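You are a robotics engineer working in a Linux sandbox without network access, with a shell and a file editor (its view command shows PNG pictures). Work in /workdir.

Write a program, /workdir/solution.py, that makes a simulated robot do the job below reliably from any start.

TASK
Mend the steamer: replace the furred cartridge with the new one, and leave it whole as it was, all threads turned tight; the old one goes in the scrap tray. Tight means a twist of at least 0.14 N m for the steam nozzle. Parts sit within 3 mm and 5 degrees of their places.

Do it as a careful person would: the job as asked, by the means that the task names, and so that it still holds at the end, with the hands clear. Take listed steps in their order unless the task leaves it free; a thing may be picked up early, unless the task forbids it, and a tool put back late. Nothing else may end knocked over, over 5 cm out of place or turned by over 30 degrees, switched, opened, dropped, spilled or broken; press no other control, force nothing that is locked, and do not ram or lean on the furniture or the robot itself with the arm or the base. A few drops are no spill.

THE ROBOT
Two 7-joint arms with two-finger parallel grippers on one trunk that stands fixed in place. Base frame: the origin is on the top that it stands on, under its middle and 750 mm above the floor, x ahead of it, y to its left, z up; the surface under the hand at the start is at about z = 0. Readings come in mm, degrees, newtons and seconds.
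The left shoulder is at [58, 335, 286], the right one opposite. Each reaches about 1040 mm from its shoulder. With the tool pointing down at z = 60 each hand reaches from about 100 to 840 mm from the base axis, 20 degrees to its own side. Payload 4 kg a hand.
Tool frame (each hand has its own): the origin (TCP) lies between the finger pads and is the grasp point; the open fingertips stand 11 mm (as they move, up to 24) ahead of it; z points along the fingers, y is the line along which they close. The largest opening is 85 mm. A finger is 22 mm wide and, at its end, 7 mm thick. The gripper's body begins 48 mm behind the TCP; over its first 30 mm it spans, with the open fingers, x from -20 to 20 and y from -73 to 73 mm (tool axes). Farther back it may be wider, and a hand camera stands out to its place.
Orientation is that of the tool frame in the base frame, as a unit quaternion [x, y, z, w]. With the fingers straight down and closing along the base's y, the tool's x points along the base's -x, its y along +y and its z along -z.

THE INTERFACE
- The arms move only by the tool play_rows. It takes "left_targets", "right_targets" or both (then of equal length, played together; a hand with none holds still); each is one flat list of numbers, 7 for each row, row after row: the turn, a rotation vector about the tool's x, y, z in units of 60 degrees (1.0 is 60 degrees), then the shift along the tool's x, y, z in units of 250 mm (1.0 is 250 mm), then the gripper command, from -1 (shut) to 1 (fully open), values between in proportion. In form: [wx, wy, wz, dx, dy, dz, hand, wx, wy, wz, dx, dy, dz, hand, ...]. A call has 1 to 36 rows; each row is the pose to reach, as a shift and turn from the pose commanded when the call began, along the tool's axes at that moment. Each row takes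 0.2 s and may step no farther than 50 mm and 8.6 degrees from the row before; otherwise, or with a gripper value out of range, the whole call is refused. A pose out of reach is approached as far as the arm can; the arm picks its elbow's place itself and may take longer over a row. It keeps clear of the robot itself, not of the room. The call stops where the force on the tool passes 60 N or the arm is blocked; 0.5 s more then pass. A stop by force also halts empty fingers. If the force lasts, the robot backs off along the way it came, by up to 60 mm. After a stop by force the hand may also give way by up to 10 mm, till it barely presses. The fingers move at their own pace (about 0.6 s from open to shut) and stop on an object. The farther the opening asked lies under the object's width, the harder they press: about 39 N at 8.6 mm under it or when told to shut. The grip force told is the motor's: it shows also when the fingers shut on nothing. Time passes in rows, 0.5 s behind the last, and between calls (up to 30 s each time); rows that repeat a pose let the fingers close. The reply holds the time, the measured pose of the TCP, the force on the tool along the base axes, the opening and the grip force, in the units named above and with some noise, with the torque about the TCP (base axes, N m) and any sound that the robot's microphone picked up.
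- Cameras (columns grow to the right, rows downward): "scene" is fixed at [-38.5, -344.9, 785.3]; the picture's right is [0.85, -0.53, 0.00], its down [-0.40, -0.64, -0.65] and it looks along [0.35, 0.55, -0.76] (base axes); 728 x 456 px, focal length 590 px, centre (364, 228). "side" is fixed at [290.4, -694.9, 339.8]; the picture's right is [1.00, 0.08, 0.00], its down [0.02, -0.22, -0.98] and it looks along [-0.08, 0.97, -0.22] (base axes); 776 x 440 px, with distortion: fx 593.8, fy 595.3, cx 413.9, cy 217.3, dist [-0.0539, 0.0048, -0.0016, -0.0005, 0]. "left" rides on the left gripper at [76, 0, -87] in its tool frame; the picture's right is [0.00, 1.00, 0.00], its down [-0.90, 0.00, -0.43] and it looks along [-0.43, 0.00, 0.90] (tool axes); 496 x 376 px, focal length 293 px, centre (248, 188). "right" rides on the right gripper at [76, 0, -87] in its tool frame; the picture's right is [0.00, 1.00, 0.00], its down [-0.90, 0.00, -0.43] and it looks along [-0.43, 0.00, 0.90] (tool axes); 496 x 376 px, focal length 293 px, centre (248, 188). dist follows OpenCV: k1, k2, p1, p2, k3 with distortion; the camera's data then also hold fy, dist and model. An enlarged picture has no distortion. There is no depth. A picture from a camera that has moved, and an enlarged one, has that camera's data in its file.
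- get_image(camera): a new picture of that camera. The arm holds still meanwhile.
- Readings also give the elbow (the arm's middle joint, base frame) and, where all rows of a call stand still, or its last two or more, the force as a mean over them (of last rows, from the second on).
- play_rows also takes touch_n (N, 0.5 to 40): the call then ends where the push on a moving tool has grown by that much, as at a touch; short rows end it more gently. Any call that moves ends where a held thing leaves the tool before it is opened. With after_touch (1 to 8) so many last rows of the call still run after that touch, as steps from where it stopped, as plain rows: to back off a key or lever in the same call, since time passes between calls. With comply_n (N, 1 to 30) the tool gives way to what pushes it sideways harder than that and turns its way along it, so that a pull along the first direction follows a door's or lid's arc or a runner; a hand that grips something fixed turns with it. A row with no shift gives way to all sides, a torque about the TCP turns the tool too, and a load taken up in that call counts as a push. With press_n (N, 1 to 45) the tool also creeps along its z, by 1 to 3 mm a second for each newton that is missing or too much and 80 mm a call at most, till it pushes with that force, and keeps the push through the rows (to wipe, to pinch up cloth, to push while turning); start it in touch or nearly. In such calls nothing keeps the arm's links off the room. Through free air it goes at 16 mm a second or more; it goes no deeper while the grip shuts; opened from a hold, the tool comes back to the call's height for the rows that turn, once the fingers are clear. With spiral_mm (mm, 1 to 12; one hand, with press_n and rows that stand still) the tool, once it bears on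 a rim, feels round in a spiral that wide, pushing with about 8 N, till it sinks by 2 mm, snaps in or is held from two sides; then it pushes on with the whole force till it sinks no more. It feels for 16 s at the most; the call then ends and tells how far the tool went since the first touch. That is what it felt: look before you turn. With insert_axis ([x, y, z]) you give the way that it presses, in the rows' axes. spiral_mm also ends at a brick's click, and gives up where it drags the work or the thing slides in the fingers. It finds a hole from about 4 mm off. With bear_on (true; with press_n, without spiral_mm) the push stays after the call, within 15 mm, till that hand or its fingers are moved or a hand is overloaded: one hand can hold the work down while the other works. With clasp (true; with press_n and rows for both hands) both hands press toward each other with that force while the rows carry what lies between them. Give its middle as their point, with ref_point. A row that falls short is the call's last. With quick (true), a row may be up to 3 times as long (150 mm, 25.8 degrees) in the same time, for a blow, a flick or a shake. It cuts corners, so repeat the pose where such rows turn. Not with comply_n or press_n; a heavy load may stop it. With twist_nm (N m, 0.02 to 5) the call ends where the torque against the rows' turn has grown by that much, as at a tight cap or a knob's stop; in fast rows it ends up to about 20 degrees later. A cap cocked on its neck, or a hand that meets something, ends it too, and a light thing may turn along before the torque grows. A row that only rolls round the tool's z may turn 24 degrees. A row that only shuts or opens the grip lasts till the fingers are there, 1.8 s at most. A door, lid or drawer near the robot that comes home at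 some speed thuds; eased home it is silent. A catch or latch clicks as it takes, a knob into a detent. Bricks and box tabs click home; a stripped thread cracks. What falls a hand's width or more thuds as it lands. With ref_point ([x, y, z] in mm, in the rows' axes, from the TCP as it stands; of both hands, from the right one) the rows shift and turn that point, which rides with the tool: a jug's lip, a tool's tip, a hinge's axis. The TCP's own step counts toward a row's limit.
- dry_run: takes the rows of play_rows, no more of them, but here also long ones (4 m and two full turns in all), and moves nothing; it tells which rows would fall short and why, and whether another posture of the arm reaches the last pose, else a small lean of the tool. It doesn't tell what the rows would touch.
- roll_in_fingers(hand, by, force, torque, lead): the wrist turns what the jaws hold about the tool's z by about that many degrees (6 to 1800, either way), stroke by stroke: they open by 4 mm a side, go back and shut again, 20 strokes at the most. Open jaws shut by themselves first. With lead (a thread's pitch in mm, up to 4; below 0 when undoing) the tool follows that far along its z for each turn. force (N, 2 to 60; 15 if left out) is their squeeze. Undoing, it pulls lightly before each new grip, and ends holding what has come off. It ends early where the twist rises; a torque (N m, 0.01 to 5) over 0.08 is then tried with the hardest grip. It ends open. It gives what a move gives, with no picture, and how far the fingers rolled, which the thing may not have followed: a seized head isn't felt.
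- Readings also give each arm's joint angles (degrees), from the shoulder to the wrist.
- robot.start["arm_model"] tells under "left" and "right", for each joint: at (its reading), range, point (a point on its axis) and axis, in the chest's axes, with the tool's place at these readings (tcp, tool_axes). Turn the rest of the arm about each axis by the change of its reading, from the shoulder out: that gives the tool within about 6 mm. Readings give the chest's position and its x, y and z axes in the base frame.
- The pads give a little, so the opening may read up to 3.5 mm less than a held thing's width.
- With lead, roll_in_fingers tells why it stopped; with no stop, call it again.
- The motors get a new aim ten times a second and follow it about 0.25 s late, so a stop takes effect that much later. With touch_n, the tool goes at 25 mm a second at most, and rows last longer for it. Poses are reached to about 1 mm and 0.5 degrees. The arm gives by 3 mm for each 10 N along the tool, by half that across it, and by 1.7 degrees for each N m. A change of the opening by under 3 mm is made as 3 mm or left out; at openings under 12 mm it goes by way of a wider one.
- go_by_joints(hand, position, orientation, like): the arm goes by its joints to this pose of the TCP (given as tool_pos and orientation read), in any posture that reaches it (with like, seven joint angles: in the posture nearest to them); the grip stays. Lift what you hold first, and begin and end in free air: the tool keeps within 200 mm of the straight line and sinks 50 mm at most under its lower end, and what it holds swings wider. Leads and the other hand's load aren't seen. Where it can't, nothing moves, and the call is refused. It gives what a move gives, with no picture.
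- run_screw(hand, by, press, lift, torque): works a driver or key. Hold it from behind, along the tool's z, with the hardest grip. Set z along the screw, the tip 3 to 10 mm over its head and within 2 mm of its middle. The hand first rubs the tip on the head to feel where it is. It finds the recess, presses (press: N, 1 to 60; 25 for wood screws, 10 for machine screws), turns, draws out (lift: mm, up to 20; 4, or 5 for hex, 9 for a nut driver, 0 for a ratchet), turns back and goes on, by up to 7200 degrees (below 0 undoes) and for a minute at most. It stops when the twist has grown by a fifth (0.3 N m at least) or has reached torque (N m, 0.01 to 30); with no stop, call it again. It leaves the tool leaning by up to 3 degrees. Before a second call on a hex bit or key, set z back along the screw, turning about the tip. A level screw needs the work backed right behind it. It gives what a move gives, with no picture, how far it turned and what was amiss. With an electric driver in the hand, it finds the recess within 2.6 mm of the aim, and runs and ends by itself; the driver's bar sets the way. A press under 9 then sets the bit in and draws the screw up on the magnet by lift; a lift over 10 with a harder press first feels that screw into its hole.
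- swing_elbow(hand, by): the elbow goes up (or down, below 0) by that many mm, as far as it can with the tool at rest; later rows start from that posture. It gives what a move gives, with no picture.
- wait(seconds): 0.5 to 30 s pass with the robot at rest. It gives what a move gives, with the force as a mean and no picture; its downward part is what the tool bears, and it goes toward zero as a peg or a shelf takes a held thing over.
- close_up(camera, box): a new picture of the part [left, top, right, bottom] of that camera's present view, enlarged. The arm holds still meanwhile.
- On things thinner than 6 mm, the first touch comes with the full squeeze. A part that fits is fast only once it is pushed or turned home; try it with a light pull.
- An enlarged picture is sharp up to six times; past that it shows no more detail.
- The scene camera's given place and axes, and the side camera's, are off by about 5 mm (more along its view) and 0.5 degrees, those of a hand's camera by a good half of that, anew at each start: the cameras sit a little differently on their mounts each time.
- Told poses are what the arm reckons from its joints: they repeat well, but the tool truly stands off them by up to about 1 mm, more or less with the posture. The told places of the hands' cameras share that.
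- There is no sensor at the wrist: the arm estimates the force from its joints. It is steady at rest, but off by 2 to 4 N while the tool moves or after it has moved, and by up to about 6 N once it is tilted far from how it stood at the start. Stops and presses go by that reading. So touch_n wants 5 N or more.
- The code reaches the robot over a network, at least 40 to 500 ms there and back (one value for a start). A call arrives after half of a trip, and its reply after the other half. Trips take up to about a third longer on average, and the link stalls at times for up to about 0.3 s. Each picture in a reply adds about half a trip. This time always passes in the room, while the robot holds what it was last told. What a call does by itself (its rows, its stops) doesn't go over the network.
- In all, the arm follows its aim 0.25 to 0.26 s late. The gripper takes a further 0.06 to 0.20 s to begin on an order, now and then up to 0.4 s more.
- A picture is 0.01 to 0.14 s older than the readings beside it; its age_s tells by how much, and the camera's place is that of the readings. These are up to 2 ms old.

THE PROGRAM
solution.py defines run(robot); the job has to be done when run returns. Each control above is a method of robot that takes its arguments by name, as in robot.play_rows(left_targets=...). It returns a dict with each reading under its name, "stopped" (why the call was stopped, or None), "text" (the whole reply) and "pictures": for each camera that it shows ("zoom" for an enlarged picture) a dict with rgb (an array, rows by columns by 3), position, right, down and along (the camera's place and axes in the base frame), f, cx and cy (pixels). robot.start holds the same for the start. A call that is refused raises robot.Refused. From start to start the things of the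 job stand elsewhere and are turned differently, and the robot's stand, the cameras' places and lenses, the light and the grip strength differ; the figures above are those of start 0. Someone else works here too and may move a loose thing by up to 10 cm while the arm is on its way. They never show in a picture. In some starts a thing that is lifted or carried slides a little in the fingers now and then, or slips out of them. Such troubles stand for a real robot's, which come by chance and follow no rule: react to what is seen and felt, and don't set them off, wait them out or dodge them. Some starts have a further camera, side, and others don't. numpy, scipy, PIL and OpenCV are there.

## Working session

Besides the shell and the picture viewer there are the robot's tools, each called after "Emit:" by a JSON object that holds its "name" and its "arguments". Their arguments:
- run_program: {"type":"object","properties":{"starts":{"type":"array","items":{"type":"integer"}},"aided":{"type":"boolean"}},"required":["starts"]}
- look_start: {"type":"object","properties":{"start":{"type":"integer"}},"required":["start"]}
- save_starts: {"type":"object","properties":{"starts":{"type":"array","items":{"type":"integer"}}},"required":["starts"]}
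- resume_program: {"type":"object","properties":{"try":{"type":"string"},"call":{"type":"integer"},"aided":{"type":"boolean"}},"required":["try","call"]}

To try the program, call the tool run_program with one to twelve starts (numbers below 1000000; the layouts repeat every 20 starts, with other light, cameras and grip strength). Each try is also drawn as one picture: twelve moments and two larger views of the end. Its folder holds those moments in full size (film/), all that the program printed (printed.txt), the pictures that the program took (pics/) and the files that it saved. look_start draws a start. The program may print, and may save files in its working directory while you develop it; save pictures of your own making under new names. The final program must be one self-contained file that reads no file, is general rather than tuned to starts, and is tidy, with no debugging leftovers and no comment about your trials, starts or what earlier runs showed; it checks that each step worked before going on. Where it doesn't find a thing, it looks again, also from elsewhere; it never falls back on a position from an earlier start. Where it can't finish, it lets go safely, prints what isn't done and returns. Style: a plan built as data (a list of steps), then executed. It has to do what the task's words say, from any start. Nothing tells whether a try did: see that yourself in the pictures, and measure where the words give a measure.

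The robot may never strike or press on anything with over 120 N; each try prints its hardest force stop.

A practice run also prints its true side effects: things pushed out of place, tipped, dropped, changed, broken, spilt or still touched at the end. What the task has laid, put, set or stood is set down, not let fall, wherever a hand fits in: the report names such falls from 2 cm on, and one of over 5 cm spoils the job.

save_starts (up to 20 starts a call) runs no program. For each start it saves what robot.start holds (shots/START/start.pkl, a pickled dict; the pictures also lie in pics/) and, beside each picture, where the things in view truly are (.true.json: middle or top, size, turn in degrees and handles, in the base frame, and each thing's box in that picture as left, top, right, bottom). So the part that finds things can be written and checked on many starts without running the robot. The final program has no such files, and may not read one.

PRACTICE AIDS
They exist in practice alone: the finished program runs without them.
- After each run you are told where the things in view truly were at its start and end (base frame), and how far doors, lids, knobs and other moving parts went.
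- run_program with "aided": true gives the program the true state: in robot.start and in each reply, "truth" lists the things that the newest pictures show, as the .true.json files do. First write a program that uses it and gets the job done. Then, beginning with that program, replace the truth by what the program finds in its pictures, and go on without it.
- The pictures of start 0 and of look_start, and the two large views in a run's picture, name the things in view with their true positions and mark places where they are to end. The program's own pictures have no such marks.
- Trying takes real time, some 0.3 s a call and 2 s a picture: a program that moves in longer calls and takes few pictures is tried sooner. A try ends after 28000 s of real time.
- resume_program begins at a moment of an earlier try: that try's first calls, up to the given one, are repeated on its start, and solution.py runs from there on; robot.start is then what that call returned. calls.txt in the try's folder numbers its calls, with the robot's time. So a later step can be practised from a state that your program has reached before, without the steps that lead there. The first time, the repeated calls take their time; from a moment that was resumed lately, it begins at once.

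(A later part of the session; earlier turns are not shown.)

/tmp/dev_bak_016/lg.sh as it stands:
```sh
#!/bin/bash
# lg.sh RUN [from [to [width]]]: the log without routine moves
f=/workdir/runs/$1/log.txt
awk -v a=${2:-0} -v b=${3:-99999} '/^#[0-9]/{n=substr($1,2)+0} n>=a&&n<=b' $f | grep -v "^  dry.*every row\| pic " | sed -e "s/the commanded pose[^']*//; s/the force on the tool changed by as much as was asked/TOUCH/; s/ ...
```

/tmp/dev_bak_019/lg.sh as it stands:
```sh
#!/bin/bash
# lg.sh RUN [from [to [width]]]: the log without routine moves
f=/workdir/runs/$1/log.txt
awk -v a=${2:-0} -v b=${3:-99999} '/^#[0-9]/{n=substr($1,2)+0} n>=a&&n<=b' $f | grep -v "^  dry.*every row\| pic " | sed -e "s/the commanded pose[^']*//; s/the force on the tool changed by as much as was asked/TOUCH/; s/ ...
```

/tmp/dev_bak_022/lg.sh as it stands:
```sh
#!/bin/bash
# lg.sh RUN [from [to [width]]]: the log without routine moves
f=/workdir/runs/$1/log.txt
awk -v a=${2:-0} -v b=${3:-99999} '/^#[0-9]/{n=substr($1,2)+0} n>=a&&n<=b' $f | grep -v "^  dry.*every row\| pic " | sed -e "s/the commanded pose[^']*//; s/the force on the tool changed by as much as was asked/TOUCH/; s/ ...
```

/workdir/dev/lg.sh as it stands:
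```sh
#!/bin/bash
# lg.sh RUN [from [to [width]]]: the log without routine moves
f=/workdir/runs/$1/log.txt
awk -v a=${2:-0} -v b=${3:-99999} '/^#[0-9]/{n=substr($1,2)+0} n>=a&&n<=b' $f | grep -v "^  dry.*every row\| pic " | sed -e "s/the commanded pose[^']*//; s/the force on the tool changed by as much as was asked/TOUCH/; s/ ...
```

```bash
cd /workdir/dev; ./lg.sh 029_start49 130 175 210 | head -70; echo ......; ./lg.sh 029_start49 215 262 210 | head -70
```

```text
#131 line_up>travel l t=221.4 p=[229.7 20.5 167.3] e=[-0.04 0.68 0.3 ] y=118 l=[0.06 0.1 ] F=[ 0.7 -0.8 0.9] Tz=0.1 w=56.4 q7=-20 
 SIGHT base True 1 1.0 1.0 [230.27 20.44 36. ] tilt=0.0 TRUE c=[230.0, 21.0, 36.0] tilt=0 yaw=-131.0
#133 pick_up>grasp l t=222.2 p=[229.7 20.5 167.3] e=[-0.57 0.06 0.3 ] y=118 l=[0.06 0.1 ] F=[ 0.8 -0.9 0.8] Tz=0.1 w=56.4 q7=-20 
#134 grasp>feel l t=225.6 p=[230.1 20.3 97.4] e=[-0.17 -0.14 0.4 ] y=118 l=[0.16 0.04] F=[0.5 0. 1.8] Tz=0.26 w=56.4 q7=-27 {'touch_n': 10.0} 
 SIGHT base True 1 1.0 1.0 [230.42 20.12 36. ] tilt=0.0 TRUE c=[230.0, 21.0, 36.0] tilt=0 yaw=-131.0
#136 pick_up>grasp l t=226.5 p=[230.3 20.1 97.8] e=[-0.12 -0.02 0.8 ] y=118 l=[0.06 0.1 ] F=[0.5 0. 1.9] Tz=0.27 w=56.4 q7=-27 
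#137 shut_on>grip l t=228.2 p=[230.4 20.1 97.9] e=[-0.02 -0.02 0.9 ] y=118 l=[0.06 0.1 ] F=[0.5 0.2 2.5] Tz=0.22 w=34.0 q7=-27 
#138 pick_up>lift l t=230.3 p=[230.4 20.3 110.7] e=[-0.02 0.18 -2.3 ] y=118 l=[0.06 0.1 ] F=[ 0.4 -0.2 -7.7] Tz=-0.11 w=34.0 q7=-26 
#139 pick_up>lift l t=233.3 p=[230.3 20.1 158. ] e=[-0.12 -0.02 1. ] y=118 l=[0.06 0.1 ] F=[-0.1 -0.9 -0.5] Tz=-0.02 w=34.0 q7=-20 
#140 lift>rise l t=234.5 p=[230.8 20.1 195.5] e=[ 0.4 -0.02 0.57] y=118 l=[ 0. -0.] F=[ 0.1 -0.7 -0.2] Tz=-0.09 w=0.0 q7=-17 ['row3: the held thing left the tool; ']
!!!!! TROUBLE the old cartridge has slipped out of the fingers
===== draw back
#141 recover>rest r t=235.2 p=[ 330.9 -619.8 380.2] e=[0.9 0.2 0.2] y=133 l=[-0.31 0.14] F=[ 0.3 0.8 -0.1] Tz=0.0 w=76.3 q7=8 
#142 recover>grip l t=236.6 p=[230.8 20.1 195.3] e=[ 0. 0. -0.2] y=118 l=[ 0. -0.] F=[ 0.1 -0.7 -0.2] Tz=-0.09 w=55.9 q7=-17 
#143 recover l t=238.1 p=[230.6 20.6 245.7] e=[-0.2 0.5 0.2] y=118 l=[ 0.1 -0.06] F=[-0.5 0.2 0.6] Tz=-0.04 w=55.9 q7=-12 
===== put the old cartridge in the scrap tray
 SIGHT old cartridge True 75 0.67 0.83 [230.42 20.12 93.64] tilt=0.0 TRUE c=[229.0, 21.0, 95.0] tilt=1 yaw=-128.0
#147 line_up>travel l t=241.1 p=[229.9 19.9 198.5] e=[-0.52 -0.22 -0.14] y=118 l=[0.06 0.1 ] F=[ 0.3 -0.2 2.2] Tz=0.18 w=55.9 q7=-16 
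 SIGHT base True 1 1.0 1.0 [230.17 20.3 36. ] tilt=0.0 TRUE c=[230.0, 21.0, 36.0] tilt=0 yaw=-131.0
#149 pick_up>grasp l t=241.9 p=[230. 20.2 198.9] e=[-0.17 -0.1 0.26] y=118 l=[ 0. -0.] F=[ 0.4 -0.2 2.1] Tz=0.18 w=55.9 q7=-16 
#150 grasp>feel l t=245.3 p=[229.9 20.1 128.4] e=[-0.27 -0.2 -0.24] y=118 l=[0.06 0.1 ] F=[-0.5 -0.4 2. ] Tz=0.39 w=55.9 q7=-23 {'touch_n': 10.0} 
 SIGHT base True 1 1.0 1.0 [230.29 20.54 36. ] tilt=0.0 TRUE c=[230.0, 21.0, 36.0] tilt=0 yaw=-131.0
#152 pick_up>grasp l t=246.2 p=[230.1 20.1 128.8] e=[-0.19 -0.44 0.16] y=118 l=[ 0.1 -0.06] F=[-0.5 -0.4 1.9] Tz=0.39 w=55.9 q7=-23 
#153 shut_on>grip l t=247.3 p=[230.1 20.1 128.7] e=[-0.19 -0.44 0.06] y=118 l=[ 0. -0.] F=[-0.6 -0.8 2. ] Tz=0.17 w=33.6 q7=-23 
#154 pick_up>lift l t=249.5 p=[230.5 20.4 144.6] e=[ 0.21 -0.14 -0.04] y=118 l=[ 0.1 -0.06] F=[ 1. -1.1 -1.1] Tz=0.05 w=33.6 q7=-22 
#155 pick_up>lift l t=252.5 p=[230. 20.7 188.9] e=[-0.29 0.16 0.26] y=118 l=[ 0. -0.] F=[ 0.1 -0.3 0.7] Tz=-0.08 w=33.6 q7=-17 
#156 lift>rise l t=253.2 p=[230.1 20.5 194.3] e=[-0.14 -0.07 0.24] y=118 l=[ 0.1 -0.06] F=[ 0.6 0.1 -1.3] Tz=-0.01 w=33.6 q7=-16 
#157 scrap>travel l t=256.6 p=[308.9 348. 193.3] e=[-0.51 -0.11 -0.76] y=-177 l=[0.11 0.23] F=[-0.6 -0.1 -1.2] Tz=0.11 w=33.6 q7=1 
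 HOLD old cartridge 16 0.81 [-0.29 -0.38 70.06] [ 0. 0. -1.] -> [-2.21 0.51 67.94] [ 0.04 0.02 -1. ] [307.85 346.93 160.34] tilt=2.5 TRUE c=[308.0, 348.0, 159.0] tilt=2 yaw=-64.0
#161 set_down>travel l t=258.7 p=[356.6 360.6 192. ] e=[ 0.68 0.6 -0.61] y=-177 l=[-1.09 -2.09] F=[-1. -1.3 0.2] Tz=0.04 w=33.6 q7=4 
 HOLD old cartridge 1 0.95 [-2.21 0.51 67.94] [ 0.04 0.02 -1. ] -> [-2.03 0.08 67.73] [ 0.03 0.02 -1. ] [356.91 359.24 159.26] tilt=0.3 TRUE c=[356.0, 360.0, 158.0] tilt=1 yaw=-64.0
#163 lower_onto>travel l t=259.6 p=[356.2 360.3 192.1] e=[ 0.19 0.65 -0.24] y=-177 l=[-0.98 -2.2 ] F=[-1. -1.3 0. ] Tz=0.05 w=33.6 q7=4 
#164 travel>feel l t=264.3 p=[356.2 359.6 91.6] e=[ 0.19 -0.05 -0.14] y=-177 l=[-0.98 -2.09] F=[-0.4 -0.3 2. ] Tz=0.23 w=33.6 q7=-3 {'touch_n': 10.0} 
#165 lower_onto>feel l t=267.4 p=[356.4 359.4 73.3] e=[ 0.39 -0.25 9.56] y=-177 l=[-0.98 -2.09] F=[-0.6 -0.1 2.2] Tz=0.23 w=33.6 q7=-4 {'touch_n': 10.0} ["row13: TOUCH; 's line, as far along as the tool got"]
#166 lower_onto>feel l t=269.2 p=[356.9 359.2 73.3] e=[ 0.78 -0.38 6.99] y=-177 l=[-0.87 -1.86] F=[-1.2 -0.5 2.2] Tz=0.23 w=33.6 q7=-4 {'touch_n': 10.0} ["row6: TOUCH; 's line, as far along as the tool got"]
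#167 let_go>grip l t=270.2 p=[355.8 358.3 73.2] e=[-1.1 -0.9 -0.1] y=-177 l=[-0.87 -1.86] F=[ 0.4 -0.1 1.9] Tz=0.16 w=55.6 q7=-4 
#168 set_down>release l t=271.8 p=[353.8 359.9 143.3] e=[-0.83 -0.36 0.04] y=-177 l=[-0.87 -1.97] F=[-0.7 -1.3 -1.5] Tz=-0.12 w=55.6 q7=0 
#170 visit>travel l t=272.7 p=[356.4 358. 164.9] e=[-0.68 0.03 -0.1 ] y=-176 l=[-0.22 -0.12] F=[ 0.5 -0.5 0. ] Tz=0.08 w=55.6 q7=-2 
 SIGHT old cartridge True 1 0.96 0.96 [356.74 357.48 41.84] tilt=0.0 TRUE c=[357.0, 358.0, 39.0] tilt=0 yaw=-64.0
===== push the new cartridge home
#173 change_arms>rest l t=274.9 p=[355.9 358.1 330.2] e=[-1.18 0.13 0.2 ] y=-176 l=[-0.22 -0.24] F=[ 0.3 -0.3 1.5] Tz=0.03 w=55.6 q7=2 
#174 change_arms>rest l t=277.3 p=[329.5 621.1 378.9] e=[-0.5 1.1 -1.1] y=-133 l=[-0.2 0.17] F=[-0.6 -1.8 0.5] Tz=0.13 w=55.6 q7=3 
......
#215 line_up>travel r t=347.0 p=[359.9 149.5 148.1] e=[-0.2 -0.32 0.05] y=-122 l=[ 0.11 -0.2 ] F=[0.1 1. 0.9] Tz=-0.09 w=76.8 q7=-17 
#216 travel>feel r t=349.4 p=[360. 149.6 104.1] e=[-0.1 -0.22 -0.48] y=-122 l=[ 0.11 -0.2 ] F=[-1.2 0.3 1.1] Tz=-0.14 w=76.8 q7=-19 {'touch_n': 10.0} 
 SIGHT nozzle True 1 0.96 0.96 [360.52 150.03 25.79] tilt=0.0 TRUE c=[360.0, 149.0, 26.0] tilt=0 yaw=-154.0
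#218 pick_up>grasp r t=350.2 p=[360.1 149.7 104.5] e=[-0.42 -0.33 0.21] y=-122 l=[ 0.11 -0.2 ] F=[-1.3 0.3 1. ] Tz=-0.14 w=76.8 q7=-19 
#219 grasp>feel r t=353.6 p=[360.6 149.8 34.3] e=[ 0.08 -0.23 0.01] y=-122 l=[ 0.11 -0.2 ] F=[-0.7 0.5 -0.1] Tz=-0.22 w=76.8 q7=-21 {'touch_n': 10.0} 
 SIGHT nozzle True 1 0.97 0.97 [360.85 150.47 24.96] tilt=0.0 TRUE c=[360.0, 149.0, 26.0] tilt=0 yaw=-154.0
#221 shut_on>grip r t=355.4 p=[360.7 149.9 34.7] e=[ 0.16 -0.08 0.4 ] y=-122 l=[ 0.21 -0.14] F=[-0.7 0.3 0.1] Tz=-0.2 w=54.4 q7=-21 
#222 pick_up>lift r t=357.6 p=[360.5 150. 51. ] e=[-0.04 0.02 0.7 ] y=-122 l=[ 0.21 -0.14] F=[-1. -0.2 -0.8] Tz=-0.25 w=54.4 q7=-20 
#223 pick_up>lift r t=360.3 p=[360.7 150.9 95. ] e=[0.16 0.92 0.7 ] y=-122 l=[ 0.21 -0.14] F=[-0.4 0.5 -0.8] Tz=-0.17 w=54.4 q7=-19 
#224 lift>rise r t=361.9 p=[360.6 149.9 160. ] e=[ 0.04 -0.23 0.64] y=-122 l=[ 0.11 -0.2 ] F=[-0.4 0.4 -1.7] Tz=-0.15 w=54.4 q7=-16 
#226 visit>travel r t=364.5 p=[210.9 -20.5 165.1] e=[-0.17 -0.91 0.1 ] y=-115 l=[-0.22 0.13] F=[-0.1 0. 0.6] Tz=-0.07 w=54.4 q7=-19 
 SIGHT base True 1 1.0 1.0 [230.3 21.17 36. ] tilt=0.0 TRUE c=[230.0, 21.0, 36.0] tilt=0 yaw=-131.0
 HOLD nozzle 1 0.98 [ 0.4 -0.18 35.24] [ 0. 0. -1.] -> [ 0.14 0.6 34.72] [ 0.01 0. -1. ] [211.62 -20.39 155.88] tilt=0.9 TRUE c=[211.0, -21.0, 156.0] tilt=0 yaw=-147.0
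#229 lower_onto>travel r t=365.7 p=[229.6 20.8 159.7] e=[ 0.08 -0.13 0.64] y=-115 l=[ 0.6 -0.3] F=[ 0.6 -1.1 -0.6] Tz=-0.18 w=54.4 q7=-21 
#230 travel>feel r t=367.2 p=[229.4 20.9 142.6] e=[-0.12 -0.03 0.39] y=-115 l=[ 0.76 -0.33] F=[-0.1 -0.4 -1.2] Tz=-0.08 w=54.4 q7=-22 {'touch_n': 10.0} 
#231 lower_onto>feel r t=371.9 p=[229.2 20.1 110. ] e=[-0.32 -0.83 15.79] y=-115 l=[ 0.69 -0.24] F=[-0.8 -0.2 -0.2] Tz=0.0 w=54.4 q7=-25 {'touch_n': 10.0} ["row20: TOUCH; 's line, as far along as the tool got"]
#232 lower_onto>feel r t=373.4 p=[229.2 20.1 110. ] e=[-0.14 -0.37 6.99] y=-115 l=[ 0.6 -0.3] F=[-0.9 -0.3 -0.1] Tz=0.0 w=54.4 q7=-25 {'touch_n': 10.0} ["row5: TOUCH; 's line, as far along as the tool got"]
!!!!! TROUBLE the nozzle does not go down on the steamer
===== draw back
#233 recover>rest l t=374.1 p=[329.5 621. 378.9] e=[-0.5 1. -1.1] y=-133 l=[-0.2 0.17] F=[-0.1 -1.2 0.6] Tz=0.09 w=55.6 q7=3 
#234 recover r t=375.7 p=[229.7 20.8 160.5] e=[0.76 1.22 0.5 ] y=-115 l=[ 0.76 -0.33] F=[-0.4 0.2 -1.7] Tz=-0.19 w=54.4 q7=-20 
===== screw the nozzle on tight
#236 visit>travel r t=376.9 p=[211.1 -19.1 164.9] e=[-0.11 0.47 -0.1 ] y=-115 l=[-0.1 -0.06] F=[-0.1 0.5 -0.7] Tz=-0.05 w=54.4 q7=-19 
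 SIGHT base True 1 1.0 1.0 [229.18 19.49 36. ] tilt=0.0 TRUE c=[229.0, 20.0, 36.0] tilt=0 yaw=-131.0
 HOLD nozzle 1 1.0 [ 0.14 0.6 34.72] [ 0.01 0. -1. ] -> [ 0.2 0.26 43.19] [ 0.02 0. -1. ] [211.67 -18.64 147.2 ] tilt=1.1 TRUE c=[211.0, -19.0, 148.0] tilt=1 yaw=-149.0
#239 lower_onto>travel r t=378.1 p=[229. 19.2 167. ] e=[ 0.53 0.49 -0.71] y=-115 l=[ 0.76 -0.33] F=[-0.5 -0.6 -1.8] Tz=-0.13 w=54.4 q7=-20 
#240 travel>feel r t=379.4 p=[228.9 19.4 150.7] e=[0.43 0.69 0.02] y=-115 l=[ 0.62 -0.55] F=[-0.6 0.3 -0.7] Tz=-0.22 w=54.4 q7=-21 {'touch_n': 10.0} 
#241 lower_onto>feel r t=384.9 p=[228.4 18.8 110.2] e=[-0.07 0.09 7.52] y=-115 l=[ 0.76 -0.33] F=[ 0.4 -0.6 0.7] Tz=-0.1 w=54.4 q7=-25 {'touch_n': 10.0} ["row25: TOUCH; 's line, as far along as the tool got"]
#242 lower_onto>feel r t=386.6 p=[228.4 18.8 110.2] e=[-0.06 0.08 7. ] y=-115 l=[ 0.66 -0.4 ] F=[ 0.3 -0.6 0.8] Tz=-0.08 w=54.4 q7=-25 {'touch_n': 10.0} ["row5: TOUCH; 's line, as far along as the tool got"]
#243 let_go>grip r t=387.7 p=[228.4 18.8 110.2] e=[0. 0. 0.] y=-115 l=[ 0.66 -0.4 ] F=[-0.1 -0.5 0.2] Tz=-0.08 w=76.3 q7=-25 
#244 put_on>release r t=389.3 p=[228.5 18.8 180.1] e=[ 0.58 0.8 -0.09] y=-115 l=[ 0.88 -0.53] F=[-0.8 0.6 -0.3] Tz=-0.15 w=76.3 q7=-18 
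#247 line_up>travel r t=392.5 p=[229.2 19.4 170.9] e=[ 0.02 -0.09 -0.6 ] y=-27 l=[-0.05 -0.22] F=[-0.4 0.3 -0.6] Tz=-0.26 w=76.3 q7=54 
 SIGHT nozzle True 1 0.85 0.85 [229.34 19.99 93. ] tilt=0.0 TRUE c=[229.0, 20.0, 93.0] tilt=0 yaw=-149.0
#249 screw_on>grasp r t=393.4 p=[229.3 19.7 171. ] e=[-0.04 -0.29 -0.5 ] y=-27 l=[-0.05 -0.22] F=[-0.3 0.3 -0.6] Tz=-0.26 w=76.3 q7=54 
#250 grasp>feel r t=396.7 p=[229.1 19.7 101.2] e=[-0.24 -0.29 -0.3 ] y=-27 l=[-0.14 -0.08] F=[ 0.1 1.4 -0.6] Tz=0.06 w=76.3 q7=47 {'touch_n': 10.0} 
 SIGHT nozzle True 1 0.89 0.89 [229.19 20.31 93. ] tilt=0.0 TRUE c=[229.0, 20.0, 93.0] tilt=0 yaw=-149.0
#252 screw_on>grasp r t=397.6 p=[229.2 19.7 101.6] e=[ 0.01 -0.61 0.1 ] y=-27 l=[-0.05 -0.22] F=[ 0.1 1.3 -0.6] Tz=0.06 w=76.3 q7=47 
#253 shut_on>grip r t=399.2 p=[229.1 19.8 101.7] e=[-0.09 -0.51 0.2 ] y=-27 l=[0.25 0.06] F=[-0.2 1. -0.7] Tz=0.07 w=54.4 q7=47 
#255 wind>roll r t=404.8 p=[229.1 19.9 100.3] e=[-0.09 -0.41 0.27] y=157 l=[-0.02 -0.11] F=[ 0.1 0.7 -0.6] Tz=0.08 w=54.4 q7=-92 {'twist_nm': 0.5} 
#256 let_go>grip r t=405.9 p=[229.1 19.9 100.2] e=[-0.09 -0.41 0.17] y=157 l=[-0.02 -0.11] F=[ 0.3 0.6 -0.5] Tz=0.08 w=76.3 q7=-92 
#257 grip_anew>roll r t=408.8 p=[228.9 19.7 100.6] e=[-0.2 -0.15 0.57] y=-27 l=[0.05 0.22] F=[-1.8 0.2 -0.4] Tz=-0.24 w=76.3 q7=29 
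#258 shut_on>grip r t=410.5 p=[229. 19.9 100.5] e=[-0.06 0.08 0.35] y=-27 l=[0.03 0.11] F=[-1.1 1. 0. ] Tz=-0.14 w=54.8 q7=29 
#260 wind>roll r t=416.4 p=[229.1 20.2 98.7] e=[0.04 0.38 0.02] y=157 l=[ 0.22 -0.05] F=[-0.4 0.3 -0.6] Tz=-0.14 w=54.8 q7=-118 {'twist_nm': 0.5} 
#261 let_go>grip r t=417.4 p=[229.1 20.2 98.7] e=[0.04 0.38 0.02] y=157 l=[ 0.22 -0.05] F=[-0.5 0.4 -1.2] Tz=-0.17 w=77.5 q7=-118 
#262 grip_anew>roll r t=420.5 p=[229.2 20. 98.3] e=[ 0.15 -0.05 -0.38] y=-27 l=[0.19 0.31] F=[-0.1 0.8 -1.4] Tz=-0.04 w=77.5 q7=22 
```

```bash
cd /workdir/dev; ./lg.sh 029_start43 294 325 210 | head -50
```

```text
===== press the dome on
#296 visit>travel r t=478.6 p=[ 409.1 -259.8 165.4] e=[-0.21 0.4 0.4 ] y=-168 l=[-0.11 -0.01] F=[-2. 0.6 -0.4] Tz=0.06 w=76.8 q7=-58 
 SIGHT dome True 1 0.97 0.97 [ 409.29 -260.44 51.92] tilt=0.2 TRUE c=[409.0, -260.0, 53.0] tilt=0 yaw=-95.0
#299 line_up>travel r t=480.3 p=[ 408.8 -260.6 179.2] e=[-0.04 -0.41 0.29] y=-168 l=[-0.23 -0.02] F=[ 0.7 -0.5 -2.5] Tz=0.18 w=48.9 q7=-56 
 SIGHT dome True 1 0.97 0.97 [ 409.3 -260.3 51.91] tilt=0.2 TRUE c=[409.0, -260.0, 53.0] tilt=0 yaw=-95.0
#301 pick_up>grasp r t=481.2 p=[ 408.8 -260.5 179.1] e=[-0.13 -0.32 0.19] y=-168 l=[-0.23 -0.02] F=[ 0.5 -0.5 -2.5] Tz=0.19 w=48.9 q7=-56 
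#302 grasp>feel r t=484.6 p=[ 409. -260.1 108.9] e=[-0.13 0.15 -0.01] y=-168 l=[-0.35 0.08] F=[-0.1 -0.1 1.9] Tz=-0.01 w=48.9 q7=-62 {'touch_n': 10.0} 
 SIGHT dome False 1 0.0 0.0 TRUE c=[322.0, -279.0, 53.0] tilt=0 yaw=-96.0
!!!!! TROUBLE the dome is not between the fingers
===== draw back
#304 recover>rest l t=485.6 p=[330. 620.2 379.8] e=[ 0. 0.2 -0.2] y=-134 l=[-0.15 0.06] F=[-1. -1.2 0. ] Tz=0.02 w=55.5 q7=2 
#305 recover>grip r t=486.8 p=[ 409. -260.2 109.2] e=[-0.11 0.02 0.29] y=-168 l=[-0.23 -0.02] F=[-0.1 -0.4 1.9] Tz=0.0 w=71.7 q7=-62 
#306 recover r t=488.3 p=[ 408.2 -260.3 159.1] e=[-0.8 -0.17 0.19] y=-168 l=[-0.23 -0.02] F=[ 0.4 0.3 -1.8] Tz=-0.07 w=71.7 q7=-58 
===== press the dome on
#308 line_up>travel r t=490.0 p=[ 408.7 -260.5 179. ] e=[-0.23 -0.32 0.09] y=162 l=[-0.23 0.04] F=[-0.2 0.1 -1.2] Tz=0.03 w=48.9 q7=-81 
 SIGHT dome False 17 0.09 0.23 TRUE c=[322.0, -279.0, 53.0] tilt=0 yaw=-96.0
 SIGHT dome False 59 0.13 0.25 TRUE c=[322.0, -279.0, 53.0] tilt=0 yaw=-96.0
 SIGHT dome False 75 0.2 0.29 TRUE c=[322.0, -279.0, 53.0] tilt=0 yaw=-96.0
 SIGHT dome False 59 0.17 0.29 TRUE c=[322.0, -279.0, 53.0] tilt=0 yaw=-96.0
 SIGHT dome False 53 0.22 0.26 TRUE c=[322.0, -279.0, 53.0] tilt=0 yaw=-96.0
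#316 find>search r t=503.4 p=[334.8 20.1 415.2] e=[-0.2 0.1 0.2] y=0 l=[ 0.09 21.68] F=[ 0.1 -1.2 -1.6] Tz=-0.07 w=48.9 q7=102 
 SIGHT dome True 1 0.89 0.89 [ 321.47 -279.24 52.71] tilt=0.1 TRUE c=[322.0, -279.0, 53.0] tilt=0 yaw=-96.0
#320 change_arms>rest r t=511.8 p=[ 329. -620.1 380. ] e=[-1. -0.1 0. ] y=133 l=[ 0.07 -0.41] F=[-0.7 1.3 0. ] Tz=0.12 w=48.9 q7=-5 
#323 visit>travel l t=522.5 p=[ 320.4 -278.9 166.2] e=[-1.11 0.26 1.2 ] y=113 l=[ 0. -0.] F=[-1.3 -0.1 2.1] Tz=0.06 w=55.5 q7=-13 
 SIGHT dome True 1 0.92 0.92 [ 322.08 -276.84 52.87] tilt=0.2 TRUE c=[322.0, -279.0, 53.0] tilt=0 yaw=-96.0
```

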